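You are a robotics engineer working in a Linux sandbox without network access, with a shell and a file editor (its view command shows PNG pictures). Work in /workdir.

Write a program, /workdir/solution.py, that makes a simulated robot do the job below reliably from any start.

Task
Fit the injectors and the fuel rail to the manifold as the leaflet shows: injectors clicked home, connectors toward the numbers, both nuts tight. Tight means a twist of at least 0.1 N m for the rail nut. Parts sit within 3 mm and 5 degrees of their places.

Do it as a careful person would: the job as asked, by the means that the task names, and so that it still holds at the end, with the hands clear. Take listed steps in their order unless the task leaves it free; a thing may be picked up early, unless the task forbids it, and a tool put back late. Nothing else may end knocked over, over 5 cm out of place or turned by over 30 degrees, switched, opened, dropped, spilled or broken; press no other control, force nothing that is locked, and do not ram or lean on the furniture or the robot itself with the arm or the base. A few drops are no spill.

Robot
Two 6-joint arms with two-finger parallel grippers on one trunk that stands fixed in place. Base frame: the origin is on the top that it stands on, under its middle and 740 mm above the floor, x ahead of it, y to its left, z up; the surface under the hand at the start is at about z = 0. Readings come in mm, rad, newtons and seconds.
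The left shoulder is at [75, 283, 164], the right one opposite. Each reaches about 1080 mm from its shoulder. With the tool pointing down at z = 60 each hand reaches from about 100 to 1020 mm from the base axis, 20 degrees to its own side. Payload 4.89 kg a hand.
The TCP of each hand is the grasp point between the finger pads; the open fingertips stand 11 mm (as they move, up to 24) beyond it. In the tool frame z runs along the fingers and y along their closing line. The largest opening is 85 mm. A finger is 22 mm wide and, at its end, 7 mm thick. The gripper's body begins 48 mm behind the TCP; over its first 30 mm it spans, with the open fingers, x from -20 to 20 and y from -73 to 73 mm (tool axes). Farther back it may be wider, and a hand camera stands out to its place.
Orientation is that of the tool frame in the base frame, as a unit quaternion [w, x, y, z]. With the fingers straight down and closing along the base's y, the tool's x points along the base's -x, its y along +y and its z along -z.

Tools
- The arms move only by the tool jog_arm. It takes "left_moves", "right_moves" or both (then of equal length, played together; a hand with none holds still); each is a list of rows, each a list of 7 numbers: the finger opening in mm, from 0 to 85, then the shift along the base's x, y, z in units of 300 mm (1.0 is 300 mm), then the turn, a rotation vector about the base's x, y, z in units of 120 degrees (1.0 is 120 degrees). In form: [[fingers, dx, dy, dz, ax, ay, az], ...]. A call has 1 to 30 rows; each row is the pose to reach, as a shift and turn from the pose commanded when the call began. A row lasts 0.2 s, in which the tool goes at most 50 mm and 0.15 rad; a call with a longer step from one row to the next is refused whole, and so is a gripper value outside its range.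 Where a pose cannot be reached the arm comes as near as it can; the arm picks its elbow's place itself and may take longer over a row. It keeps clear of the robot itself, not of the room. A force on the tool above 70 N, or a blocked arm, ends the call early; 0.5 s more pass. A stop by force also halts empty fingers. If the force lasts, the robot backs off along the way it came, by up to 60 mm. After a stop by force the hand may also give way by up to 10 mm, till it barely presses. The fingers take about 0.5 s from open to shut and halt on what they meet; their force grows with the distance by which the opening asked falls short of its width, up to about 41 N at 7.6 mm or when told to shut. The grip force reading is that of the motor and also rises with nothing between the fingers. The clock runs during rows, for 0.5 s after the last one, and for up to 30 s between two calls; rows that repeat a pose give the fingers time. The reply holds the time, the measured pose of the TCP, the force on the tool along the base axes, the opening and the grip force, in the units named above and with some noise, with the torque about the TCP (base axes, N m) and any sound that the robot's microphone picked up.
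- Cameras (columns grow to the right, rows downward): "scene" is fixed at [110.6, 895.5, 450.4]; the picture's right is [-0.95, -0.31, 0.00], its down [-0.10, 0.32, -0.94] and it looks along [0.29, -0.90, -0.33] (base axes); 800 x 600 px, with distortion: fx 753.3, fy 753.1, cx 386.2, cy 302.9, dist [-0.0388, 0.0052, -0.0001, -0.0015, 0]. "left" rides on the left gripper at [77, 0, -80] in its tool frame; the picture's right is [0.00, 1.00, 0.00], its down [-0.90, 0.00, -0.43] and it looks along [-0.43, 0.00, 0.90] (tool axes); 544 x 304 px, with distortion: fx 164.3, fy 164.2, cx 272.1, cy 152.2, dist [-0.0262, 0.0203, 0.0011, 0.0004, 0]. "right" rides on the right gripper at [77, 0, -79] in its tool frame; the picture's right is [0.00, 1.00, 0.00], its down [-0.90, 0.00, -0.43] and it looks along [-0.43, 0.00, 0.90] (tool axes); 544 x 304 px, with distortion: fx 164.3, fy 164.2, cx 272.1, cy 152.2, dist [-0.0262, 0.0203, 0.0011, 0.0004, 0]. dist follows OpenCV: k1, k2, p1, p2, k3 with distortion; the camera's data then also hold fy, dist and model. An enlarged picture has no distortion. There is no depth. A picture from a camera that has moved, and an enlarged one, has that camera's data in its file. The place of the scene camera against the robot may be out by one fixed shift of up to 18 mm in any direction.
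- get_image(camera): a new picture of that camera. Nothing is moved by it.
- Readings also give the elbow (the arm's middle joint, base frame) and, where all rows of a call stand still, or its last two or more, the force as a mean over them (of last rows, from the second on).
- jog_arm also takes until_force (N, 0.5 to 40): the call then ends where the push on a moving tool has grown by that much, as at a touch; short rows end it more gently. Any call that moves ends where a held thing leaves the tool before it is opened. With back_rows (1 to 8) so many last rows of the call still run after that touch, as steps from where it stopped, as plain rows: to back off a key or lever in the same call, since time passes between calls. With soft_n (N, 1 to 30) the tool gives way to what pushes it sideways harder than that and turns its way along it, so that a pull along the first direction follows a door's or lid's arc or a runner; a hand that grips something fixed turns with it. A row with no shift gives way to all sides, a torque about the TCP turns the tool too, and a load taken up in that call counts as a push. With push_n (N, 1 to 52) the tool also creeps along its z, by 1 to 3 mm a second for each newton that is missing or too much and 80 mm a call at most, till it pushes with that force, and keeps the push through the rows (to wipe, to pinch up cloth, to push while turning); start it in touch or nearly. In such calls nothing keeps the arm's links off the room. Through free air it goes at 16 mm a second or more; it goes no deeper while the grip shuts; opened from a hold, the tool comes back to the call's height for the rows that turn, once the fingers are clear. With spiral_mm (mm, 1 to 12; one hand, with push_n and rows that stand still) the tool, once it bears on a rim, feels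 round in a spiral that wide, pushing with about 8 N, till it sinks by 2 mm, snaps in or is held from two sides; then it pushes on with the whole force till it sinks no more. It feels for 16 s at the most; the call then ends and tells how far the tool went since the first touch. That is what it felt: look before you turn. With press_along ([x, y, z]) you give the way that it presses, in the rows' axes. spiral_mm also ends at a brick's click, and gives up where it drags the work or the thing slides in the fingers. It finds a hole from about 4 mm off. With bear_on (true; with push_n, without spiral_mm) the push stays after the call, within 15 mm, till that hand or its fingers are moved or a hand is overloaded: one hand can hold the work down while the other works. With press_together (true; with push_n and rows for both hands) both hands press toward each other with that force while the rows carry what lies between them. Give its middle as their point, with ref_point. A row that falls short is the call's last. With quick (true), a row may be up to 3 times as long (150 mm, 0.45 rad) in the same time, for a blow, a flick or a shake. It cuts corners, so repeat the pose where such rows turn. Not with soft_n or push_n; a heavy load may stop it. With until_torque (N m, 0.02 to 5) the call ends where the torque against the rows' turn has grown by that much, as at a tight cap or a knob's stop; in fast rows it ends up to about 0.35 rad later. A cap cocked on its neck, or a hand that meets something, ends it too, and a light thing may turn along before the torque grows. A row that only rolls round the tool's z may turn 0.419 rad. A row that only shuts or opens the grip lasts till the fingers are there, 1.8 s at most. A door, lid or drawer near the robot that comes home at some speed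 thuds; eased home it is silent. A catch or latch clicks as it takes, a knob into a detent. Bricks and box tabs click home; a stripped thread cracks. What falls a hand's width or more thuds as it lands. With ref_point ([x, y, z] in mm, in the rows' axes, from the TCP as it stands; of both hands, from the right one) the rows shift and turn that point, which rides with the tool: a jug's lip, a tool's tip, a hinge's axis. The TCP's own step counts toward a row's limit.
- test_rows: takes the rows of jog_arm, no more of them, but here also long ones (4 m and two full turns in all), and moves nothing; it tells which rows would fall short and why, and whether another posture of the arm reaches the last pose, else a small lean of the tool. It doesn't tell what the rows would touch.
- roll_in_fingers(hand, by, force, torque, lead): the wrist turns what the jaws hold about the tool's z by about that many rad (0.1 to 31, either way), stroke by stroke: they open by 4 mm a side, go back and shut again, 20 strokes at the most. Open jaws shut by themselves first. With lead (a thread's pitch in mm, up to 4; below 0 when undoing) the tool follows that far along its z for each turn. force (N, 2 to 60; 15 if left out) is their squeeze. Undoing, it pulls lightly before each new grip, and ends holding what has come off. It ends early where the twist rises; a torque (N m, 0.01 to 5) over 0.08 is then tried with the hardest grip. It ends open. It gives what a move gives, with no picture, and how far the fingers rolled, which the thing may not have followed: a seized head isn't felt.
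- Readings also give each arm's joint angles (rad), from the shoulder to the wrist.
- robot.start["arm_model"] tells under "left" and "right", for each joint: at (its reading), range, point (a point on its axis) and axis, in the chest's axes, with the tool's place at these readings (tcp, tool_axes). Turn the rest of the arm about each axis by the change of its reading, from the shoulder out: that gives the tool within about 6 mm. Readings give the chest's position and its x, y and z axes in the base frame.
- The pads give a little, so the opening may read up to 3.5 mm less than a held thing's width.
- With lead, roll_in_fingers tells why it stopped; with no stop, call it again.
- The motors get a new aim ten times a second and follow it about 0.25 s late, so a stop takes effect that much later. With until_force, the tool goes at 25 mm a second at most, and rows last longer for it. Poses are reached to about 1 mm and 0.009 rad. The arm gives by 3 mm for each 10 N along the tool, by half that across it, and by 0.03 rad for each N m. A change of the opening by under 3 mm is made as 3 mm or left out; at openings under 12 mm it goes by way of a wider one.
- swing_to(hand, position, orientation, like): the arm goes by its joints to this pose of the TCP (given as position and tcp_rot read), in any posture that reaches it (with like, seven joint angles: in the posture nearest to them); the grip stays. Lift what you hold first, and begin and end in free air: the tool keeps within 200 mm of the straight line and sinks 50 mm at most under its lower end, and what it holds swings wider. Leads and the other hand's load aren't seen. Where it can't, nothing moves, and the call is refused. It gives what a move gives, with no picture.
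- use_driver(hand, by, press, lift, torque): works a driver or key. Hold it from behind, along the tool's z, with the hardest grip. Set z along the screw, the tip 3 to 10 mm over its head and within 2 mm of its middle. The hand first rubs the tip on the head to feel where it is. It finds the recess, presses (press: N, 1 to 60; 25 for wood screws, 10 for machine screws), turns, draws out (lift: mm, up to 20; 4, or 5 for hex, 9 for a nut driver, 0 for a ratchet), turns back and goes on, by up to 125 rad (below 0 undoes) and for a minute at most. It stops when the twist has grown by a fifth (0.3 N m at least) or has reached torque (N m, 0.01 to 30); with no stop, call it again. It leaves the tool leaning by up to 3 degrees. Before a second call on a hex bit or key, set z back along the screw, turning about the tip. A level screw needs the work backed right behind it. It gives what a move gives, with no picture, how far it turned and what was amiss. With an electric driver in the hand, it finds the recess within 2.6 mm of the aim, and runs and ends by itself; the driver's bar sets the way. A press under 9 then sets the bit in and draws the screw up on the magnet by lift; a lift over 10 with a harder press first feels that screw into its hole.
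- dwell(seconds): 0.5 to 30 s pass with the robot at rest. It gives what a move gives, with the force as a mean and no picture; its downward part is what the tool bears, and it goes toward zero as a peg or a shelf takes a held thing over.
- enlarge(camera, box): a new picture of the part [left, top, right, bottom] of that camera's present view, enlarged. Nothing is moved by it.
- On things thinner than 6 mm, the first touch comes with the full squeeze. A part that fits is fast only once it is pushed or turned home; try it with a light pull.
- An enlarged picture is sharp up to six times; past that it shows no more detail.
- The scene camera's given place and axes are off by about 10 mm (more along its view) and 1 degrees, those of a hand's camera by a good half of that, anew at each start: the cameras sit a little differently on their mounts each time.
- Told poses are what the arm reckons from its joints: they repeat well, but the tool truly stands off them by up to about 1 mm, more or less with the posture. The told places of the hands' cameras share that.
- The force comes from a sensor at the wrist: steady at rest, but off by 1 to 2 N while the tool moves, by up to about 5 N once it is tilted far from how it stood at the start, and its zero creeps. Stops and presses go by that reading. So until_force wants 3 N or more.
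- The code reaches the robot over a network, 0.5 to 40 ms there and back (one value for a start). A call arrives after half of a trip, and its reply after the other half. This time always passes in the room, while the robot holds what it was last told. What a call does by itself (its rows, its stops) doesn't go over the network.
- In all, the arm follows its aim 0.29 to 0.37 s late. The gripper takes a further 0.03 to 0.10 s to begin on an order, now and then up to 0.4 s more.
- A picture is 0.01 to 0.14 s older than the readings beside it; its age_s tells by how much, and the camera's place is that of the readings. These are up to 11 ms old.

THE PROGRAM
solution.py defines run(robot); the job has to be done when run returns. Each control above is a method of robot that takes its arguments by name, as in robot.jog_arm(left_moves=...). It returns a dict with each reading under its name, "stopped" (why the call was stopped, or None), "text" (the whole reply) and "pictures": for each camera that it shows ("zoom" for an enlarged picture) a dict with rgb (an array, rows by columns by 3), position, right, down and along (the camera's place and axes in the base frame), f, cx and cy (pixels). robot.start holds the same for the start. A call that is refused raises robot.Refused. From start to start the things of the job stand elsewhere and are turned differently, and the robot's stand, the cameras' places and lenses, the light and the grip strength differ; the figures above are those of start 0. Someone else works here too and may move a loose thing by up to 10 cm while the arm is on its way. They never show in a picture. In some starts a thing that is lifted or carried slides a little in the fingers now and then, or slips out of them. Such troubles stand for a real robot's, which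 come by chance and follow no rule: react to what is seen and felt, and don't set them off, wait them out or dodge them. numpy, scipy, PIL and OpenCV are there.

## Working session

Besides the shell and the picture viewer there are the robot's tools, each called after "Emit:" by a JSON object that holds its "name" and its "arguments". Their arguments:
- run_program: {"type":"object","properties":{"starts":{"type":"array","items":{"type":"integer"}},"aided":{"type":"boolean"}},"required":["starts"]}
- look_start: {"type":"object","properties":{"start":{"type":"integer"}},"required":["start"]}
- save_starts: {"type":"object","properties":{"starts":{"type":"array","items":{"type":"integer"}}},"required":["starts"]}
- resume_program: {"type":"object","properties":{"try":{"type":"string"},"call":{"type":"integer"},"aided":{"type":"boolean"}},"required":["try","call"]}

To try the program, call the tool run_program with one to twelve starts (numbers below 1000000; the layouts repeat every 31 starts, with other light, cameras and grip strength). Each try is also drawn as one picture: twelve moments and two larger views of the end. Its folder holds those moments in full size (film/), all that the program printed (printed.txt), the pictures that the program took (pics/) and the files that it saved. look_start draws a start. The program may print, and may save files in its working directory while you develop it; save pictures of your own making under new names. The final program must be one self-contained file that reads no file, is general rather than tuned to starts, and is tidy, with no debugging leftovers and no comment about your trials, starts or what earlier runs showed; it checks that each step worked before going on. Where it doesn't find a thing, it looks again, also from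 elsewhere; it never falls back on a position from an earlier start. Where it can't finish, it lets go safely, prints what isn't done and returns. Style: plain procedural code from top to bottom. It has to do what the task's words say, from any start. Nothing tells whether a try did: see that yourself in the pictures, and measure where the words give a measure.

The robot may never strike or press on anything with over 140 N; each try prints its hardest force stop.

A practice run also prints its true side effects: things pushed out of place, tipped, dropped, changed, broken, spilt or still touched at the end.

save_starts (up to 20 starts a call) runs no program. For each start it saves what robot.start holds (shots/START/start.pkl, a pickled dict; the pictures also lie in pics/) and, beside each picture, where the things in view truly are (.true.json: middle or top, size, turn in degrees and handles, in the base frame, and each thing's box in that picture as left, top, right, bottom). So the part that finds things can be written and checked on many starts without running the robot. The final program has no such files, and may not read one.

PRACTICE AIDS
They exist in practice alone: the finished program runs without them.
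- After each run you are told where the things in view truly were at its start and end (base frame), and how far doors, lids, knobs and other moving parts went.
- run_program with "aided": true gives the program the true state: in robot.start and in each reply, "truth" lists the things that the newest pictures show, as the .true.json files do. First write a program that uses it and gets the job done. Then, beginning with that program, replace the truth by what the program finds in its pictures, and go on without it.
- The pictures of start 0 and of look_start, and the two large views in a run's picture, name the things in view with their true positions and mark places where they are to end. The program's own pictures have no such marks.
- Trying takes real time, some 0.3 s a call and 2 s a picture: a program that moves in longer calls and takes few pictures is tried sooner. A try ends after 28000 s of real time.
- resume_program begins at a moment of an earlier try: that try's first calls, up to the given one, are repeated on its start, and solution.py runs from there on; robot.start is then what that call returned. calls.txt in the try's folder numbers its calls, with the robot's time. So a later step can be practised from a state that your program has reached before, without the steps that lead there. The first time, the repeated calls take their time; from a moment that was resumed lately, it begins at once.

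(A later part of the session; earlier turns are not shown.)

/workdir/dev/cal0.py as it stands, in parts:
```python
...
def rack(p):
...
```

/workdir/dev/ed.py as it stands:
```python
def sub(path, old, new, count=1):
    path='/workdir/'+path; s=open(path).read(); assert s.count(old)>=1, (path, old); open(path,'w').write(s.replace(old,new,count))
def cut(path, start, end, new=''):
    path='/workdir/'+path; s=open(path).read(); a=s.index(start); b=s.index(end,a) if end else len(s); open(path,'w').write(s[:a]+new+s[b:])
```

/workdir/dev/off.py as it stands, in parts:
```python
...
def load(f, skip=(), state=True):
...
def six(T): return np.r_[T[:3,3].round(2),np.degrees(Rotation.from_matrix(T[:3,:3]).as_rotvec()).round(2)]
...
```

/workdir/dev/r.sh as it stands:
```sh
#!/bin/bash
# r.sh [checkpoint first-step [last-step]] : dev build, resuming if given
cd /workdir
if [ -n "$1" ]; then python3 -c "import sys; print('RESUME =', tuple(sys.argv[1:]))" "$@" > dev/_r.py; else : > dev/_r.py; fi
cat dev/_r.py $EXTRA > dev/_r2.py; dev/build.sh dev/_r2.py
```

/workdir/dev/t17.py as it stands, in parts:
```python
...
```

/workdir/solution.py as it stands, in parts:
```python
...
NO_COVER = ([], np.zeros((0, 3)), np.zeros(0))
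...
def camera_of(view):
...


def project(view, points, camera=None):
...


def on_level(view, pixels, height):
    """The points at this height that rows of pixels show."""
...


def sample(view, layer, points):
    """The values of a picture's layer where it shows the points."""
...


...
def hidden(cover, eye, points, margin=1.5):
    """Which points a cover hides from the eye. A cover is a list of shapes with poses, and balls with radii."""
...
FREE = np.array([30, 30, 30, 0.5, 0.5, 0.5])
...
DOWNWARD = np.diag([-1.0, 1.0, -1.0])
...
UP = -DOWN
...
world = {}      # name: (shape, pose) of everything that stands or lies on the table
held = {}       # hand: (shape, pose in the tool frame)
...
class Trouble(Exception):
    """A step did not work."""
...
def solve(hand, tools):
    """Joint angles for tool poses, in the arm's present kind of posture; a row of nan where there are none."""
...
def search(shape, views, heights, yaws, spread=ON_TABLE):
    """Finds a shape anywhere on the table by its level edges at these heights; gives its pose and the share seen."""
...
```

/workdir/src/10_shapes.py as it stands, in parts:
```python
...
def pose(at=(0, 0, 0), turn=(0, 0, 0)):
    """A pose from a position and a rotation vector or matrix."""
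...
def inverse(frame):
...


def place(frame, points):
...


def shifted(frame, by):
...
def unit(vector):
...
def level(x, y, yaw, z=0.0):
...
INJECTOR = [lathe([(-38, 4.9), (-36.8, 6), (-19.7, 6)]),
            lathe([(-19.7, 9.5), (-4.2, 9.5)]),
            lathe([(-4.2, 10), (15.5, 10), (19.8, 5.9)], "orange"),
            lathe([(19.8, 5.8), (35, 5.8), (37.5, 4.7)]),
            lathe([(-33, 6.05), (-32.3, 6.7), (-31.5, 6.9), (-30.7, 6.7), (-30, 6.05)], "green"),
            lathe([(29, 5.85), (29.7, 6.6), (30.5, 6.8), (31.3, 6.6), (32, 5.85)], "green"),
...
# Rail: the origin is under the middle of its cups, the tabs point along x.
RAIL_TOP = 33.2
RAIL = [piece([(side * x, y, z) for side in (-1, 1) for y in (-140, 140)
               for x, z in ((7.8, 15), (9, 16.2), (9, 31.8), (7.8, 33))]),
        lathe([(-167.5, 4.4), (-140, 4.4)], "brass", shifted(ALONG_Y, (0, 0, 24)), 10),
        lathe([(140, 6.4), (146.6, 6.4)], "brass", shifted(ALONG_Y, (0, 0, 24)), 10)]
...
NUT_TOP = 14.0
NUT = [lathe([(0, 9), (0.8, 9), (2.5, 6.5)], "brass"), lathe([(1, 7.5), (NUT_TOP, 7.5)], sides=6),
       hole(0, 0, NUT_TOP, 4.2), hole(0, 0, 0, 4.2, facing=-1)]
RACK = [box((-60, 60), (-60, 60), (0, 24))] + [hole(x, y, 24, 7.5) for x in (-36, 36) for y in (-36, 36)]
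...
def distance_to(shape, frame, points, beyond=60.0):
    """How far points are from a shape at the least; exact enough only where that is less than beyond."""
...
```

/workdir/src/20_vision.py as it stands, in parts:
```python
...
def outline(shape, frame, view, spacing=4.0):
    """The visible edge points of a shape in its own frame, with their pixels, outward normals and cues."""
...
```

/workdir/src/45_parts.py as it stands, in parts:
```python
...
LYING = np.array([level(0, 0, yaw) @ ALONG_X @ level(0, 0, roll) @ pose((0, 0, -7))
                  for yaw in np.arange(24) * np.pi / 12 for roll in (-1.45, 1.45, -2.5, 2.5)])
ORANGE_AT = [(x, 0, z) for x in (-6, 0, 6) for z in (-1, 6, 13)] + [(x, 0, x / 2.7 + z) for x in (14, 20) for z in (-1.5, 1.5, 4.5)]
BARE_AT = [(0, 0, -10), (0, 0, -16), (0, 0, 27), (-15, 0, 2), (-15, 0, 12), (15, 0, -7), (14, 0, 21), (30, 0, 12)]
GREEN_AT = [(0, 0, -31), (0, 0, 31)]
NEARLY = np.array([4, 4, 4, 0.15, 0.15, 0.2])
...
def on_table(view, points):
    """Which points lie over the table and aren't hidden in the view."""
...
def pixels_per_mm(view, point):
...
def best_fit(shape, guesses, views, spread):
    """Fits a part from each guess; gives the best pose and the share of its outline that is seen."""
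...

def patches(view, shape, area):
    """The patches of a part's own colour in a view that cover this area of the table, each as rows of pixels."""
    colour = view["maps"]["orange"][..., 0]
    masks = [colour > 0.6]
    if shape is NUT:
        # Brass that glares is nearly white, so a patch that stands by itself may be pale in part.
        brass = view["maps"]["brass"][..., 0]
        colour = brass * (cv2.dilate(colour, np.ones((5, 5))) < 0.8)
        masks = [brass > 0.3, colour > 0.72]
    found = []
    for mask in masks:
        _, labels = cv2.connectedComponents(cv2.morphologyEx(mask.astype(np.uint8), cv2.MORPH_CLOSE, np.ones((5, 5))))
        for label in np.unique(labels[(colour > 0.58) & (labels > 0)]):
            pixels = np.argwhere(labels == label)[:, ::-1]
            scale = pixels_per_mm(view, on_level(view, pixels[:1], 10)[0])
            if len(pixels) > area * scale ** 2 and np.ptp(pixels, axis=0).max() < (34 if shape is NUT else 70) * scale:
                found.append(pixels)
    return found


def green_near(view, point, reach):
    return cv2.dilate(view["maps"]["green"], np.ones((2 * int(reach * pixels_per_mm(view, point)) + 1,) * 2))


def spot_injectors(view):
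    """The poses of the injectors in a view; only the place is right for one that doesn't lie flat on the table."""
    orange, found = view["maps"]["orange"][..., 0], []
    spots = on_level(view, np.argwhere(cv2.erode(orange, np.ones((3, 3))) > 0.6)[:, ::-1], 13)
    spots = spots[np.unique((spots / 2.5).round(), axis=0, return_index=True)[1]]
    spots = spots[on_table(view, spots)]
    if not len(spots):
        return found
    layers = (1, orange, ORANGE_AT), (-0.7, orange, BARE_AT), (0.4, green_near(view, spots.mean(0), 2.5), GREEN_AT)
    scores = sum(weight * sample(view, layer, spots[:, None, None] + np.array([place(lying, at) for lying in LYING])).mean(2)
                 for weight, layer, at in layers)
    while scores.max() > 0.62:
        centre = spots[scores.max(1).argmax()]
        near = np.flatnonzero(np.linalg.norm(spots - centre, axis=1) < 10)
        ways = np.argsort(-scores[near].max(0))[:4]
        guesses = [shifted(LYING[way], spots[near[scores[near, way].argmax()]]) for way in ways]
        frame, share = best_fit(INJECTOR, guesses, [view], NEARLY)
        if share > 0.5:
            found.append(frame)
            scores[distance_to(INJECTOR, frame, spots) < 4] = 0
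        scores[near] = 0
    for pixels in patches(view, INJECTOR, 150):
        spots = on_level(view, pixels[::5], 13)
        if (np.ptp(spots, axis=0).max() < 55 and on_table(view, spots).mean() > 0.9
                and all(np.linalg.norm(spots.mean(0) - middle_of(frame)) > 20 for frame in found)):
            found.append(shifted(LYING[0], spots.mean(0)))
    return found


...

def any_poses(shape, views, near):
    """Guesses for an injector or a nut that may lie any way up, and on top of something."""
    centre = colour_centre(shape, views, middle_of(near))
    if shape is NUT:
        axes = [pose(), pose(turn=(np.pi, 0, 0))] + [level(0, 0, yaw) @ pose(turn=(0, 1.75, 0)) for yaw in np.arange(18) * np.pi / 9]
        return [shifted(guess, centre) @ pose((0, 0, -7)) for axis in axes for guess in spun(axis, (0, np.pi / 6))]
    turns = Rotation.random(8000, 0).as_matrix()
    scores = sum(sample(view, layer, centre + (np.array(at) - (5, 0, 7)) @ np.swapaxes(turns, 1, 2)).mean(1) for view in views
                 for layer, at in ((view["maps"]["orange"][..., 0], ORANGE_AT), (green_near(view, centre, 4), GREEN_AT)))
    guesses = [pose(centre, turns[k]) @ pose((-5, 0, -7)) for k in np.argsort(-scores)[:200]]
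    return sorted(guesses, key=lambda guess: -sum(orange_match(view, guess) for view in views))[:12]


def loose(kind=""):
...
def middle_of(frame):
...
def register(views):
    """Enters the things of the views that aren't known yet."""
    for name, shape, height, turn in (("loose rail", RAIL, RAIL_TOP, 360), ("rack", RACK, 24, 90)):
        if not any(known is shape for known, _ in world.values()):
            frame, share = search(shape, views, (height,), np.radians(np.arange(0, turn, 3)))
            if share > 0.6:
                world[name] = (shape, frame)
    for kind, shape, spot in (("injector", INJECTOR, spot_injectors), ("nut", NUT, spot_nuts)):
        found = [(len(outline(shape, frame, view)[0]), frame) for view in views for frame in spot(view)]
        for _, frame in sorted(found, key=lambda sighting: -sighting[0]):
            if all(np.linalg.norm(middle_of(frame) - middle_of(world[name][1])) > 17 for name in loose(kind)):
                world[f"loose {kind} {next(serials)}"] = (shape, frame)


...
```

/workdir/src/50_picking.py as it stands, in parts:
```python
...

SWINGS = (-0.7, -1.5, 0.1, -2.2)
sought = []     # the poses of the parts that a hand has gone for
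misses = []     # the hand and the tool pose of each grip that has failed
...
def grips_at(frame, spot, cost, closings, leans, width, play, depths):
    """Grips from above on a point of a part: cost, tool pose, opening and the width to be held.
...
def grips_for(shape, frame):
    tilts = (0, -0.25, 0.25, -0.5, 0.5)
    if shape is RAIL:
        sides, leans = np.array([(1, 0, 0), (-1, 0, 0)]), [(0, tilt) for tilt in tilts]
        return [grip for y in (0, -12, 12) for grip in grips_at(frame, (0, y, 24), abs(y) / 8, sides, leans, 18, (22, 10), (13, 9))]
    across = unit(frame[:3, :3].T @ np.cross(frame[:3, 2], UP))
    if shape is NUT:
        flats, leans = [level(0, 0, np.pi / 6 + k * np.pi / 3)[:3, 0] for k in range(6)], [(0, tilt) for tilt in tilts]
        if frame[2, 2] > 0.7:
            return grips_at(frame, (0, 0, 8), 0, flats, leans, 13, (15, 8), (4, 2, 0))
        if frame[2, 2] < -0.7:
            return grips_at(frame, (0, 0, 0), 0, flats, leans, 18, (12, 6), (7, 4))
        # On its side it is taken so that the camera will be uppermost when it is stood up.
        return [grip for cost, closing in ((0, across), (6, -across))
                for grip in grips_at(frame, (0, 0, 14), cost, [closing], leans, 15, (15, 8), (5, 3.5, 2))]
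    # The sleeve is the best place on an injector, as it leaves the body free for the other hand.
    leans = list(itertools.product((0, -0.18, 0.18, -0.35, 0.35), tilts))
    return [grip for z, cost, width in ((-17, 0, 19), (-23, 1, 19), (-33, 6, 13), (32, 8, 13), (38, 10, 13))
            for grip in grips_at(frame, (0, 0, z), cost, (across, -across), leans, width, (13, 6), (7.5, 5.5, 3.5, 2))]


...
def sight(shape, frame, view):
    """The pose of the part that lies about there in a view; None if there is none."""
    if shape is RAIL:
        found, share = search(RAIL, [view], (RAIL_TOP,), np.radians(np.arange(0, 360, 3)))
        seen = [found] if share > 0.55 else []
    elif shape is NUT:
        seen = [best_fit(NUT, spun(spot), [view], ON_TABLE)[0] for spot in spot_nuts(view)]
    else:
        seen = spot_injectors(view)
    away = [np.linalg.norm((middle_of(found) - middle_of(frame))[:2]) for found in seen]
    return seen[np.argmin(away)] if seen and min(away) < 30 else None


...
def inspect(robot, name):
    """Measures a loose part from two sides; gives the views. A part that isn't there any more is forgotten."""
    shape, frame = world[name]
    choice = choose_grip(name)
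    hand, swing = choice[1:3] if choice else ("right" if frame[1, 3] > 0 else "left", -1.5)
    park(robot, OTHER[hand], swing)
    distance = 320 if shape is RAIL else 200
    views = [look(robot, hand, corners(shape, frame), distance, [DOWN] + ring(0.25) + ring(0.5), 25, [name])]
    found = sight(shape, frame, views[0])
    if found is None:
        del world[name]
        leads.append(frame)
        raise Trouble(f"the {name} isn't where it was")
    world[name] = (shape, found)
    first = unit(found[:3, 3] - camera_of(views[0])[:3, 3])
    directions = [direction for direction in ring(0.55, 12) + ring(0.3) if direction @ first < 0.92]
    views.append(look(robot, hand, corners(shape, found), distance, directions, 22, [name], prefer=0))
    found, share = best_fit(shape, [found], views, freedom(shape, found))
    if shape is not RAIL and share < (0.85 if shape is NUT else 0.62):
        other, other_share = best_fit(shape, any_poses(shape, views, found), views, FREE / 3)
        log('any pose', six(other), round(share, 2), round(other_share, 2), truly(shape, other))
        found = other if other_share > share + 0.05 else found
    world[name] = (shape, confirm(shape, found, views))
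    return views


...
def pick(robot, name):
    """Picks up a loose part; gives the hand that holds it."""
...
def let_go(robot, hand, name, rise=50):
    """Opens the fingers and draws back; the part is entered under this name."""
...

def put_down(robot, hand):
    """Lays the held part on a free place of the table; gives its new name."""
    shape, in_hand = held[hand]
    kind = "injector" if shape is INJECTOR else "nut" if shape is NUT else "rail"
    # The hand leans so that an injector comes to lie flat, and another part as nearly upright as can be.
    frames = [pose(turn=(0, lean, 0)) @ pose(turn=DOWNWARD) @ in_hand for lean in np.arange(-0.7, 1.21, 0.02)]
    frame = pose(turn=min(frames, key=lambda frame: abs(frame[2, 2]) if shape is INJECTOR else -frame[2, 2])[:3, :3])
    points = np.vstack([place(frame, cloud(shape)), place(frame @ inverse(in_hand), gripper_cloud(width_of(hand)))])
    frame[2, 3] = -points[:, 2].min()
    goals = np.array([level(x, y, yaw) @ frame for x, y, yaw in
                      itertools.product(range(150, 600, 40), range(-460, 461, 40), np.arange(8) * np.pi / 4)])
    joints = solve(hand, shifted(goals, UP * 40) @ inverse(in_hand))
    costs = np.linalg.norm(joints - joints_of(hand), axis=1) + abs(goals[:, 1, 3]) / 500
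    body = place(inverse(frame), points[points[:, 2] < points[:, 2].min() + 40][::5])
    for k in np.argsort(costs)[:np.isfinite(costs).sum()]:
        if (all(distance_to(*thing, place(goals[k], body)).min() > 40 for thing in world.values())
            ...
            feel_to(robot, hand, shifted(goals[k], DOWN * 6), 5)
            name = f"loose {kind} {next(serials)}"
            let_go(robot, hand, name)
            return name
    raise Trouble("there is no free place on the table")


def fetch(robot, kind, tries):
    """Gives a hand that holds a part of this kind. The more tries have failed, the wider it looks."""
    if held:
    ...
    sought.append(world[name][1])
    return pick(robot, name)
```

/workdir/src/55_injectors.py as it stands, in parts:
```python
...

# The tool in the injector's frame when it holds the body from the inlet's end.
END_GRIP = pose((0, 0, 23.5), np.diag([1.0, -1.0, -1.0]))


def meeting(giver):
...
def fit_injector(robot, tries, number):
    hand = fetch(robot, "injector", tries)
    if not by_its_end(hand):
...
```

```bash
cd /workdir && python3 - <<'E'
exec(open('dev/ed.py').read())
P='src/45_parts.py'
cut(P,'def patches','def green_near','''def resting(view, pixel, size):
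    """The middle of a part of this half size that a pixel shows, resting on the table, the manifold or the rack."""
    heights = np.arange(150.0, -1, -2)[:, None]
    points = on_level(view, np.tile(pixel, (len(heights), 1)), heights)
    inside = [distance_to(*world[name], points, 1) < 0 for name in ("manifold", "rack") if name in world]
    return on_level(view, pixel[None], heights[np.any(inside + [heights[:, 0] == 0], 0).argmax()] + size)[0]


def patches(view, shape):
    """The patches of a part's own colour in a view: the middle pixel of each, its area and its length."""
    colour = view["maps"]["orange"][..., 0]
    masks = [colour > 0.6]
    if shape is not INJECTOR:
        # Brass that glares is nearly white, so a patch that stands by itself may be pale in part.
        brass = view["maps"]["brass"][..., 0]
        colour = brass * (cv2.dilate(colour, np.ones((5, 5))) < 0.8)
        masks = [brass > 0.3, colour > 0.72]
    found, seeds = [], colour > 0.58
    for mask in masks:
        _, labels = cv2.connectedComponents(cv2.morphologyEx(mask.astype(np.uint8), cv2.MORPH_CLOSE, np.ones((5, 5))))
        for label in np.unique(labels[seeds & (labels > 0)]):
            pixels = np.argwhere(labels == label)[:, ::-1]
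            middle, radius = cv2.minEnclosingCircle(pixels.astype(np.float32))
            scale = pixels_per_mm(view, resting(view, np.array(middle), 10))
            if len(pixels) > 25 * scale ** 2 and radius < (30 if shape is INJECTOR else 21) * scale:
                found.append((np.array(middle), len(pixels) / scale ** 2, 2 * radius / scale))
                seeds &= labels != label
    return found


''')
cut(P,'def spot_injectors','def any_poses','''def lying_injectors(view):
    """The poses of the injectors that lie flat on the table in a view."""
    orange, found = view["maps"]["orange"][..., 0], []
    spots = on_level(view, np.argwhere(cv2.erode(orange, np.ones((3, 3))) > 0.6)[:, ::-1], 13)
    spots = spots[np.unique((spots / 2.5).round(), axis=0, return_index=True)[1]]
    spots = spots[on_table(view, spots)]
    if not len(spots):
        return found
    layers = (1, orange, ORANGE_AT), (-0.7, orange, BARE_AT), (0.4, green_near(view, spots.mean(0), 2.5), GREEN_AT)
    scores = sum(weight * sample(view, layer, spots[:, None, None] + np.array([place(lying, at) for lying in LYING])).mean(2)
                 for weight, layer, at in layers)
    while scores.max() > 0.62:
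        centre = spots[scores.max(1).argmax()]
        near = np.flatnonzero(np.linalg.norm(spots - centre, axis=1) < 10)
        ways = np.argsort(-scores[near].max(0))[:4]
        guesses = [shifted(LYING[way], spots[near[scores[near, way].argmax()]]) for way in ways]
        frame, share = best_fit(INJECTOR, guesses, [view], NEARLY)
        if share > 0.5:
            found.append(frame)
            scores[distance_to(INJECTOR, frame, spots) < 4] = 0
        scores[near] = 0
    return found


def shows(view, pixel, things, margin):
    """Whether the sight line of a pixel passes one of the things within a margin."""
    return hidden((things, *NO_COVER[1:]), camera_of(view)[:3, 3], on_level(view, pixel[None], 0), margin)[0]


def spot_injectors(view):
    """The poses of the loose injectors in a view; only the place is right for one that doesn't lie flat on the table."""
    found = lying_injectors(view)
    known = [(INJECTOR, frame) for frame in found] + [thing for name, thing in world.items() if name.startswith("injector")]
    for pixel, area, _ in patches(view, INJECTOR):
        middle = resting(view, pixel, 13)
        if area > 110 and on_table(view, middle[None])[0] and not shows(view, pixel, known, 2.0):
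            found.append(shifted(LYING[0], middle))
    return found


def spot_nuts(view):
    """The places of the loose nuts in a view."""
    found = []
    others = [thing for name, thing in world.items() if thing[0] is RAIL or thing[0] is INJECTOR or name.startswith("nut")]
    if "rack" in world:
        others.append(([dict(rim, solid=True) for rim in RACK[1:]], world["rack"][1]))
    for pixel, area, length in patches(view, NUT):
        middle = resting(view, pixel, NUT_TOP / 2)
        if area > 40 and 10 < length < 32 and on_table(view, middle[None])[0] and not shows(view, pixel, others, 3.0):
            found.append(pose(middle - UP * NUT_TOP / 2))
    return found


def rails_between(start, end):
    """Guesses for a rail whose brass ends are at two points."""
    along = unit(end - start)
    across = unit(np.cross(along, UP))
    frame = pose((start + end) / 2, np.stack([across, along, np.cross(across, along)], 1))
    return [frame @ level(0, 0, yaw) @ pose(turn=(0, roll, 0)) @ pose(-RAIL_ENDS.mean(0))
            for yaw in (0, np.pi) for roll in np.arange(10) * np.pi / 5]


def spot_rail(views):
    """The pose of the rail in the views, upright on the table or else any way up; None if it isn't seen."""
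    best, best_share = search(RAIL, views, (RAIL_TOP,), np.radians(np.arange(0, 360, 3)))
    span = np.ptp(RAIL_ENDS[:, 1])
    for view in views if best_share < 0.75 else ():
        eye, ends = camera_of(view)[:3, 3], [resting(view, pixel, 18) for pixel, _, _ in patches(view, RAIL)]
        for pair in itertools.combinations([end for end in ends if on_table(view, end[None])[0]], 2):
            scale = span / np.linalg.norm(pair[0] - pair[1])
            if 0.65 < scale < 1.1:
                frame, share = best_fit(RAIL, rails_between(*(eye + (np.array(pair) - eye) * scale)), [view], FREE / 3)
                if share > best_share + 0.05:
                    best, best_share = frame, share
    return best if best_share > 0.55 else None


def colour_centre(shape, views, near):
    """The point where the sight lines through the part's coloured patches near a point meet."""
    across, offset = np.eye(3) * 1e-3, near * 1e-3
    for view in views:
        camera, expected = camera_of(view), project(view, near)
        middles = [pixel for pixel, _, _ in patches(view, shape)]
        middle = min(middles, key=lambda pixel: np.linalg.norm(pixel - expected), default=expected)
        ray = camera[:3, :3] @ unit(np.append((middle - view["centre"]) / view["f"], 1))
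        across = across + np.eye(3) - np.outer(ray, ray)
        offset = offset + camera[:3, 3] - ray * (ray @ camera[:3, 3])
    return np.linalg.solve(across, offset)


''')
sub(P,'''    """Guesses for an injector or a nut that may lie any way up, and on top of something."""
''','''    """Guesses for a part that may lie any way up, and on top of something."""
    if shape is RAIL:
        return rails_between(*(colour_centre(RAIL, views, end) for end in place(near, RAIL_ENDS)))
''')
cut(P,'''    for name, shape, height, turn in (("loose rail"''','    for kind, shape, spot in','''    if "rack" not in world:
        frame, share = search(RACK, views, (24,), np.radians(np.arange(0, 90, 3)))
        if share > 0.6:
            world["rack"] = (RACK, frame)
    if not any(shape is RAIL for shape, _ in world.values()):
        frame = spot_rail(views)
        if frame is not None:
            world["loose rail"] = (RAIL, frame)
''')
sub('src/10_shapes.py','RAIL_TOP = 33.2\n','RAIL_TOP = 33.2\nRAIL_ENDS = np.array([(0, -153.7, 24), (0, 143.3, 24)])\n')
P='src/50_picking.py'
cut(P,'''        sides, leans = np.array([(1, 0, 0)''','    across = unit','''        sides = [side for side in np.vstack([np.eye(3)[::2], -np.eye(3)[::2]]) if abs(frame[2, :3] @ side) < 0.75]
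        return [grip for y in (0, -12, 12, -38, 38, -76, 76, -114, 114)
                for grip in grips_at(frame, (0, y, 24), abs(y) / 8, sides, [(0, tilt) for tilt in tilts], 18, (22, 10), (13, 9, 5))]
''')
sub(P,'''    return [grip for z, cost, width in ((-17''','''    grips = [(-2, frame @ END_GRIP, 32, 20)] if frame[2, 2] > 0.5 else []
    return grips + [grip for z, cost, width in ((-17''')
sub(P,'''            for grip in grips_at(frame, (0, 0, z)''','''                    for grip in grips_at(frame, (0, 0, z)''')
sub('src/55_injectors.py','''# The tool in the injector's frame when it holds the body from the inlet's end.
END_GRIP = pose((0, 0, 23.5), np.diag([1.0, -1.0, -1.0]))

''','')
sub(P,'''SWINGS = (-0.7, -1.5, 0.1, -2.2)
''','''# The tool in the injector's frame when it holds the body from the inlet's end.
END_GRIP = pose((0, 0, 23.5), np.diag([1.0, -1.0, -1.0]))
SWINGS = (-0.7, -1.5, 0.1, -2.2)
''')
cut(P,'''        found, share = search(RAIL, [view]''','''    elif shape is NUT:
        seen''','''        seen = [found for found in [spot_rail([view])] if found is not None]
''')
sub(P,'min(away) < 30 else','min(away) < (70 if shape is RAIL else 30) else')
sub(P,'''    if shape is not RAIL and share < (0.85 if shape is NUT else 0.62):''','''    if share < (0.85 if shape is NUT else 0.75 if shape is RAIL else 0.62):''')
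cut(P,'def put_down','    points = np.vstack','''def awry(shape, frame):
    """How far a part is from the way up in which it is best picked."""
    if shape is RAIL:
        # It has to be rolled over its back, as its tabs bar the other way.
        return abs((np.arctan2(frame[2, 0], frame[2, 2]) + np.pi / 2) % (2 * np.pi) - np.pi / 2) + abs(frame[2, 1])
    return abs(frame[2, 2]) if shape is INJECTOR else -frame[2, 2]


def put_down(robot, hand):
    """Lays the held part on a free place of the table, leaning the hand so that it is best to pick again."""
    shape, in_hand = held[hand]
    kind = "injector" if shape is INJECTOR else "nut" if shape is NUT else "rail"
    leans = itertools.product(np.linspace(-1.1, 1.1, 45) if shape is RAIL else (0,), np.linspace(-0.7, 1.2, 77))
    frames = [pose(turn=(roll, 0, 0)) @ pose(turn=(0, tilt, 0)) @ pose(turn=DOWNWARD) @ in_hand for roll, tilt in leans]
    frame = pose(turn=min(frames, key=lambda frame: awry(shape, frame))[:3, :3])
''')
sub(P,'''            name = f"loose {kind} {next(serials)}"
            let_go(robot, hand, name)
            return name
''','''            return let_go(robot, hand, f"loose {kind} {next(serials)}")
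''')
sub(P,'''    return pick(robot, name)

''','''    return pick(robot, name)


def fetch_upright(robot, kind, tries):
    """Gives a hand that holds a nut or the rail from its top, near its middle."""
    hand = fetch(robot, kind, tries)
    grip = inverse(held[hand][1])
    if grip[2, 2] > -0.85 or abs(grip[1, 3]) > 30:
        put_down(robot, hand)
        raise Trouble(f"the {kind} had to be laid down to be gripped anew")
    return hand

''')
sub('src/60_rail.py','fetch(robot','fetch_upright(robot')
sub('src/65_nuts.py','fetch(robot','fetch_upright(robot')
E
python3 dev/t17.py 021 019 012; dev/r.sh; python3 dev/names.py solution.py
```

```text
runs/021_start1 r21 i8 i9 i11 i9 n2 n1
runs/021_start2 r21 i12 i11 i11 i10 n1 n2
runs/019_start1 r21 i9 i11 i9 i8 n0 n1
runs/019_start2 r21 i10 i9 i12 i10 n1 n2
runs/012_start1 r21 i7 i9 i11 i9 n1 n1
runs/012_start11 r22 i12 i9 i10 i8 n3 n0
runs/012_start3 r22 i9 i6 i9 i11 i23 n1 n1
runs/012_start4 r22 i11 i9 i11 i10 n0 n1
runs/012_start5 r21 i10 i14 i10 i11 i7 n1 n3
runs/012_start6 r22 i10 i11 i12 i9 n2 n1
runs/012_start7 r23 i10 i11 i10 i11 n0 n1
runs/012_start8 r23 i10 i10 i7 i9 i15 n1 n2
runs/012_start9 r21 i10 i11 i10 i7 n1 n1
1822 solution.py
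undefined set()
unused {'__getattr__', '__init__', 'tr'}
```

```bash
cd /workdir && cat > dev/t18.py <<'E'
exec(open('/workdir/dev/off.py').read())
ims=[]
for run in ('runs/012_start3','runs/012_start5','runs/012_start8'):
    fs=[f for f in sorted(glob.glob(run+'/v*.pkl')) if 'survey' in pickle.load(open(f,'rb'))['who']][:8]
    vs=[load(f,'loose') for f in fs]
    T=np.array(list({tuple(t['centre']) for v in vs for t in v['z']['truth'] or [] if 'injector' in t['name']})); print(run,T.tolist(), six(world['manifold'][1]))
    for v in vs:
        n=len(lying_injectors(v)); S=spot_injectors(v)
        print('  ',v['file'][-7:-4],[('L' if k<n else 'P',middle_of(f).round().tolist(),len(outline(INJECTOR,f,v)[0])) for k,f in enumerate(S)])
E
python3 dev/t18.py
```

```text
runs/012_start3 [[199.0, 351.0, 9.0], [219.0, 157.0, 9.0], [499.0, 168.0, 9.0], [331.0, 30.0, 17.0]] [336.27  29.75   0.     0.     0.     0.08]
   017 []
   018 [('P', [327.0, 38.0, 21.0], 4)]
   019 [('L', [324.0, 39.0, 13.0], 52), ('L', [492.0, 173.0, 13.0], 59), ('L', [332.0, 51.0, 13.0], 31)]
   020 [('L', [227.0, 150.0, 13.0], 54), ('L', [327.0, 40.0, 13.0], 46), ('L', [322.0, 28.0, 14.0], 35), ('L', [339.0, 52.0, 13.0], 17)]
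   021 [('L', [191.0, 355.0, 12.0], 38), ('L', [327.0, 39.0, 13.0], 40), ('L', [229.0, 146.0, 13.0], 44)]
   022 [('L', [193.0, 354.0, 12.0], 48), ('L', [492.0, 175.0, 13.0], 55), ('L', [323.0, 31.0, 12.0], 37), ('L', [230.0, 150.0, 12.0], 44)]
   023 [('L', [229.0, 153.0, 12.0], 38)]
   024 [('L', [191.0, 355.0, 13.0], 63), ('P', [225.0, 158.0, 13.0], 61)]
runs/012_start5 [[300.0, 34.0, 14.0], [203.0, 198.0, 9.0], [114.0, 249.0, 9.0], [225.0, 96.0, 9.0]] [335.51  30.45   0.     0.     0.    -0.18]
   017 []
   018 []
   019 [('L', [299.0, 27.0, 14.0], 31)]
   020 [('L', [294.0, 26.0, 13.0], 53), ('L', [206.0, 207.0, 12.0], 51), ('L', [222.0, 82.0, 13.0], 54), ('L', [108.0, 242.0, 11.0], 30)]
   021 [('L', [292.0, 27.0, 13.0], 48), ('L', [107.0, 242.0, 12.0], 39), ('L', [222.0, 87.0, 13.0], 42), ('L', [205.0, 208.0, 12.0], 48)]
   022 [('L', [294.0, 29.0, 12.0], 35), ('L', [109.0, 243.0, 13.0], 37), ('L', [208.0, 209.0, 13.0], 40), ('L', [227.0, 89.0, 14.0], 40)]
   023 [('L', [107.0, 244.0, 12.0], 38), ('L', [222.0, 89.0, 13.0], 30), ('L', [207.0, 211.0, 14.0], 40)]
   024 [('L', [105.0, 243.0, 12.0], 55), ('L', [205.0, 209.0, 12.0], 52), ('P', [231.0, 98.0, 13.0], 31)]
runs/012_start8 [[458.0, 258.0, 9.0], [199.0, -21.0, 9.0], [215.0, 100.0, 9.0], [417.0, 207.0, 13.0]] [336.48  30.5    0.     0.     0.    -0.07]
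   018 [('L', [206.0, -34.0, 14.0], 21)]
   019 []
   020 [('L', [450.0, 255.0, 12.0], 43), ('P', [421.0, 206.0, 13.0], 44)]
   021 [('L', [204.0, -30.0, 13.0], 56), ('L', [208.0, 107.0, 13.0], 56)]
   022 [('L', [209.0, 107.0, 13.0], 47), ('L', [205.0, -28.0, 13.0], 41), ('L', [420.0, 202.0, 13.0], 35), ('L', [448.0, 257.0, 12.0], 39)]
   023 [('L', [450.0, 256.0, 13.0], 51), ('L', [211.0, 110.0, 12.0], 47), ('L', [419.0, 200.0, 13.0], 52), ('P', [210.0, -11.0, 13.0], 11)]
   024 [('L', [211.0, 112.0, 12.0], 29), ('L', [448.0, 259.0, 13.0], 32), ('L', [423.0, 209.0, 13.0], 23)]
   025 [('L', [210.0, 112.0, 13.0], 53)]
```

```bash
cd /workdir && python3 - <<'E'
exec(open('dev/ed.py').read())
sub('src/45_parts.py','> 17 for name in loose(kind)','> (17 if shape is NUT else 28) for name in loose(kind)')
E
python3 dev/t17.py 012_start3 012_start5 012_start8; dev/r.sh
```

```text
runs/012_start3 r22 i9 i6 i9 i11 n1 n1
runs/012_start5 r21 i10 i14 i10 i11 n1 n3
runs/012_start8 r23 i10 i10 i7 i9 n1 n2
1822 solution.py
```

Emit:
{"name": "run_program", "arguments": {"starts": [3,4,5,6,7,8,9,10], "aided": true}}

```text
start 3: the program ran to its end; ended at 911 s after 345 calls; force stops 0; side effects: none; picture: runs/022_start3/film.png
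truly, at the start (base frame, mm): fuel rail middle [326.0, -313.0, 17.0], turned -145.0 degrees; orange injector middle [331.0, 30.0, 17.0], turned -100.0 degrees; orange injector middle [499.0, 168.0, 9.0], turned -88.0 degrees; orange injector middle [219.0, 157.0, 9.0], turned 96.0 degrees; orange injector middle [199.0, 351.0, 9.0], turned -70.0 degrees; rail nut middle [477.0, -70.0, 7.0], turned 18.0 degrees; rail nut middle [247.0, -113.0, 7.0], turned -114.0 degrees; fuel rail leaflet middle [655.0, 120.0, 133.0], turned -90.0 degrees
truly, at the end (base frame, mm): fuel rail middle [354.0, 19.0, 113.0], turned -90.0 degrees; orange injector middle [328.0, 144.0, 72.0], turned -91.0 degrees; orange injector middle [328.0, -84.0, 72.0], turned -90.0 degrees; orange injector middle [328.0, 68.0, 72.0], turned -90.0 degrees; orange injector middle [328.0, -8.0, 72.0], turned -89.0 degrees; rail nut middle [371.0, -46.0, 137.0], turned 71.0 degrees; rail nut middle [371.0, 106.0, 137.0], turned -50.0 degrees
injector 1: the injector can't be passed on as it is held
injector 3: the part has moved
injector 4: the loose injector 2 isn't where it was
Done.

start 4: the program ran to its end; ended at 969 s after 343 calls; force stops 0; side effects: none; picture: runs/022_start4/film.png
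truly, at the start (base frame, mm): fuel rail middle [437.0, -241.0, 17.0], turned -102.0 degrees; orange injector middle [455.0, 196.0, 10.0], turned 3.0 degrees; orange injector middle [276.0, 416.0, 9.0], turned -1.0 degrees; orange injector middle [230.0, 119.0, 9.0], turned -3.0 degrees; rail nut middle [307.0, -250.0, 7.0], turned -100.0 degrees; rail nut middle [218.0, 2.0, 7.0], turned 123.0 degrees; fuel rail leaflet middle [630.0, 27.0, 133.0], turned -93.0 degrees
truly, at the end (base frame, mm): fuel rail middle [354.0, 18.0, 113.0], turned -90.0 degrees; orange injector middle [328.0, -8.0, 72.0], turned -89.0 degrees; orange injector middle [328.0, 68.0, 72.0], turned -91.0 degrees; orange injector middle [328.0, -84.0, 72.0], turned -88.0 degrees; orange injector middle [328.0, 144.0, 72.0], turned -90.0 degrees; rail nut middle [371.0, -46.0, 137.0], turned -49.0 degrees; rail nut middle [371.0, 106.0, 137.0], turned -169.0 degrees
injector 3: the injector can't be passed on as it is held
the rail: there is no room to grip the loose rail
Done.

start 5: the program ran to its end; ended at 915 s after 353 calls; force stops 0; side effects: none; picture: runs/022_start5/film.png
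truly, at the start (base frame, mm): fuel rail middle [247.0, -213.0, 17.0], turned 106.0 degrees; orange injector middle [300.0, 34.0, 14.0], turned 179.0 degrees; orange injector middle [225.0, 96.0, 9.0], turned 41.0 degrees; orange injector middle [203.0, 198.0, 9.0], turned -152.0 degrees; rail nut middle [528.0, -41.0, 7.0], turned 170.0 degrees; rail nut middle [241.0, -13.0, 7.0], turned 31.0 degrees; fuel rail leaflet middle [553.0, 208.0, 133.0], turned -91.0 degrees
truly, at the end (base frame, mm): fuel rail middle [354.0, 19.0, 113.0], turned -90.0 degrees; orange injector middle [328.0, 144.0, 72.0], turned -91.0 degrees; orange injector middle [328.0, -84.0, 72.0], turned -90.0 degrees; orange injector middle [328.0, 68.0, 72.0], turned -91.0 degrees; orange injector middle [328.0, -8.0, 72.0], turned -90.0 degrees; rail nut middle [371.0, -46.0, 137.0], turned -170.0 degrees; rail nut middle [371.0, 106.0, 137.0], turned 69.0 degrees
injector 2: the part has slipped out of the left hand
injector 4: the part has slipped out of the left hand
Done.

start 6: the program ran to its end; ended at 1240 s after 459 calls; force stops 0; side effects: none; picture: runs/022_start6/film.png
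truly, at the start (base frame, mm): fuel rail middle [374.0, -423.0, 17.0], turned -83.0 degrees; orange injector middle [57.0, 274.0, 9.0], turned 126.0 degrees; orange injector middle [388.0, -125.0, 9.0], turned -48.0 degrees; orange injector middle [243.0, 298.0, 9.0], turned -103.0 degrees; orange injector middle [286.0, 364.0, 9.0], turned 26.0 degrees; rail nut middle [166.0, -376.0, 7.0], turned -107.0 degrees; rail nut middle [204.0, -334.0, 7.0], turned -168.0 degrees
truly, at the end (base frame, mm): fuel rail middle [254.0, -81.0, 113.0], turned -90.0 degrees; orange injector middle [228.0, -108.0, 72.0], turned -89.0 degrees; orange injector middle [228.0, 44.0, 72.0], turned -90.0 degrees; orange injector middle [228.0, -32.0, 72.0], turned -91.0 degrees; orange injector middle [228.0, -184.0, 72.0], turned -90.0 degrees; rail nut middle [271.0, -146.0, 137.0], turned -169.0 degrees
injector 2: the injector can't be passed on as it is held
injector 4: the right hand finds no place to look from
injector 4: the right hand finds no place to look from
injector 4: the right hand finds no place to look from
starting nut 1: no clear way for the right arm
starting nut 1: no clear way for the right arm
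starting nut 1: no clear way for the right arm
starting nut 2: no clear way for the right arm
starting nut 2: no clear way for the right arm
starting nut 2: no clear way for the right arm
starting nut 2: no nut is found
Done.

start 7: the program ran to its end; ended at 1065 s after 411 calls; force stops 0; side effects: none; picture: runs/022_start7/film.png
truly, at the start (base frame, mm): fuel rail middle [239.0, -259.0, 17.0], turned -153.0 degrees; orange injector middle [200.0, 288.0, 9.0], turned 85.0 degrees; orange injector middle [359.0, 294.0, 17.0], turned 70.0 degrees; orange injector middle [259.0, 322.0, 9.0], turned 139.0 degrees; orange injector middle [212.0, 365.0, 9.0], turned 48.0 degrees; rail nut middle [473.0, 84.0, 7.0], turned -108.0 degrees; rail nut middle [224.0, 80.0, 7.0], turned 41.0 degrees; fuel rail leaflet middle [634.0, 112.0, 133.0], turned -80.0 degrees
truly, at the end (base frame, mm): fuel rail middle [354.0, 119.0, 113.0], turned -90.0 degrees; orange injector middle [328.0, 244.0, 72.0], turned -90.0 degrees; orange injector middle [328.0, 16.0, 72.0], turned -89.0 degrees; orange injector middle [328.0, 92.0, 72.0], turned -90.0 degrees; orange injector middle [328.0, 168.0, 72.0], turned -90.0 degrees; rail nut middle [371.0, 54.0, 137.0], turned -49.0 degrees; rail nut middle [371.0, 206.0, 137.0], turned 130.0 degrees
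injector 1: the left hand finds no place to look from
injector 1: the left hand finds no place to look from
injector 1: the left hand finds no place to look from
injector 1: the left hand finds no place to look from
injector 1: the left hand finds no place to look from
injector 1: the left hand finds no place to look from
injector 2: the injector can't be passed on as it is held
Done.

start 8: the program ran to its end; ended at 932 s after 357 calls; force stops 0; side effects: none; picture: runs/022_start8/film.png
truly, at the start (base frame, mm): fuel rail middle [382.0, -344.0, 17.0], turned -164.0 degrees; orange injector middle [215.0, 100.0, 9.0], turned -95.0 degrees; orange injector middle [199.0, -21.0, 9.0], turned 69.0 degrees; orange injector middle [417.0, 207.0, 13.0], turned 87.0 degrees; orange injector middle [458.0, 258.0, 9.0], turned -27.0 degrees; rail nut middle [487.0, -199.0, 7.0], turned 67.0 degrees; rail nut middle [240.0, -155.0, 7.0], turned -96.0 degrees; fuel rail leaflet middle [669.0, -18.0, 133.0], turned -90.0 degrees
truly, at the end (base frame, mm): fuel rail middle [354.0, 19.0, 113.0], turned -90.0 degrees; orange injector middle [328.0, 144.0, 72.0], turned -90.0 degrees; orange injector middle [328.0, 68.0, 72.0], turned -90.0 degrees; orange injector middle [328.0, -8.0, 72.0], turned -90.0 degrees; orange injector middle [328.0, -84.0, 72.0], turned -90.0 degrees; rail nut middle [371.0, -46.0, 137.0], turned 132.0 degrees; rail nut middle [371.0, 106.0, 137.0], turned -48.0 degrees
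injector 4: the part has slipped out of the right hand
the rail: the part has slipped out of the right hand
Done.

start 9: the program ran to its end; ended at 1006 s after 361 calls; force stops 0; side effects: none; picture: runs/022_start9/film.png
truly, at the start (base frame, mm): fuel rail middle [256.0, -248.0, 17.0], turned 47.0 degrees; orange injector middle [241.0, 457.0, 9.0], turned -102.0 degrees; orange injector middle [244.0, -15.0, 12.0], turned 164.0 degrees; orange injector middle [432.0, 168.0, 9.0], turned 136.0 degrees; orange injector middle [475.0, 317.0, 9.0], turned 90.0 degrees; rail nut middle [202.0, 70.0, 7.0], turned 97.0 degrees; rail nut middle [455.0, -91.0, 7.0], turned -154.0 degrees; fuel rail leaflet middle [602.0, 30.0, 133.0], turned -94.0 degrees
truly, at the end (base frame, mm): fuel rail middle [304.0, 19.0, 113.0], turned -90.0 degrees; orange injector middle [278.0, 144.0, 72.0], turned -90.0 degrees; orange injector middle [278.0, 68.0, 72.0], turned -90.0 degrees; orange injector middle [278.0, -8.0, 72.0], turned -90.0 degrees; rail nut middle [321.0, 106.0, 137.0], turned 7.0 degrees; rail nut middle [321.0, -46.0, 137.0], turned -52.0 degrees
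the rail: the right hand stopped short: None
the rail: the right hand stopped short: None
the rail: the right hand stopped short: None
the rail: no rail is found
Done.

start 10: the program ran to its end; ended at 551 s after 264 calls; force stops 0; side effects: none; picture: runs/022_start10/film.png
truly, at the start (base frame, mm): fuel rail middle [255.0, -202.0, 17.0], turned 37.0 degrees; orange injector middle [481.0, 251.0, 9.0], turned 151.0 degrees; orange injector middle [291.0, 149.0, 14.0], turned 160.0 degrees; orange injector middle [232.0, 555.0, 9.0], turned 74.0 degrees; orange injector middle [451.0, 423.0, 9.0], turned 138.0 degrees; rail nut middle [133.0, 2.0, 7.0], turned 21.0 degrees; rail nut middle [576.0, -210.0, 7.0], turned -138.0 degrees; fuel rail leaflet middle [657.0, 93.0, 133.0], turned -96.0 degrees
truly, at the end (base frame, mm): fuel rail middle [255.0, -202.0, 17.0], turned 37.0 degrees; orange injector middle [513.0, 200.0, 9.0], turned 150.0 degrees; orange injector middle [308.0, -337.0, 17.0], turned -45.0 degrees; orange injector middle [232.0, 555.0, 9.0], turned 74.0 degrees; orange injector middle [509.0, -303.0, 17.0], turned -135.0 degrees; rail nut middle [576.0, -210.0, 7.0], turned -138.0 degrees
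injector 1: the left hand finds no place to look from
injector 1: the left hand finds no place to look from
injector 1: the left hand finds no place to look from
injector 1: the part has moved
injector 1: the left hand finds no place to look from
injector 1: the left hand finds no place to look from
injector 1: the left hand stopped short: stopped in row 9 (left hand): the force on the tool changed by as much as was asked; the commanded pose now lies on the row's line, as far along as the tool got
injector 1: the injector has turned in the hand
injector 1: the injector can't be passed on as it is held
injector 1: the right hand stopped short: stopped in row 9 (right hand): the force on the tool changed by as much as was asked; the commanded pose now lies on the row's line, as far along as the tool got
injector 1: the right hand stopped short: stopped in row 9 (right hand): the force on the tool changed by as much as was asked; the commanded pose now lies on the row's line, as far along as the tool got
injector 1: the right hand stopped short: stopped in row 9 (right hand): the force on the tool changed by as much as was asked; the commanded pose now lies on the row's line, as far along as the tool got
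injector 1: the injector can't be passed on as it is held
injector 1: the left hand finds no place to look from
Not done: injector 1, injector 2, injector 3, injector 4, the rail, starting nut 1, starting nut 2, tightening nut 1, tightening nut 2
```

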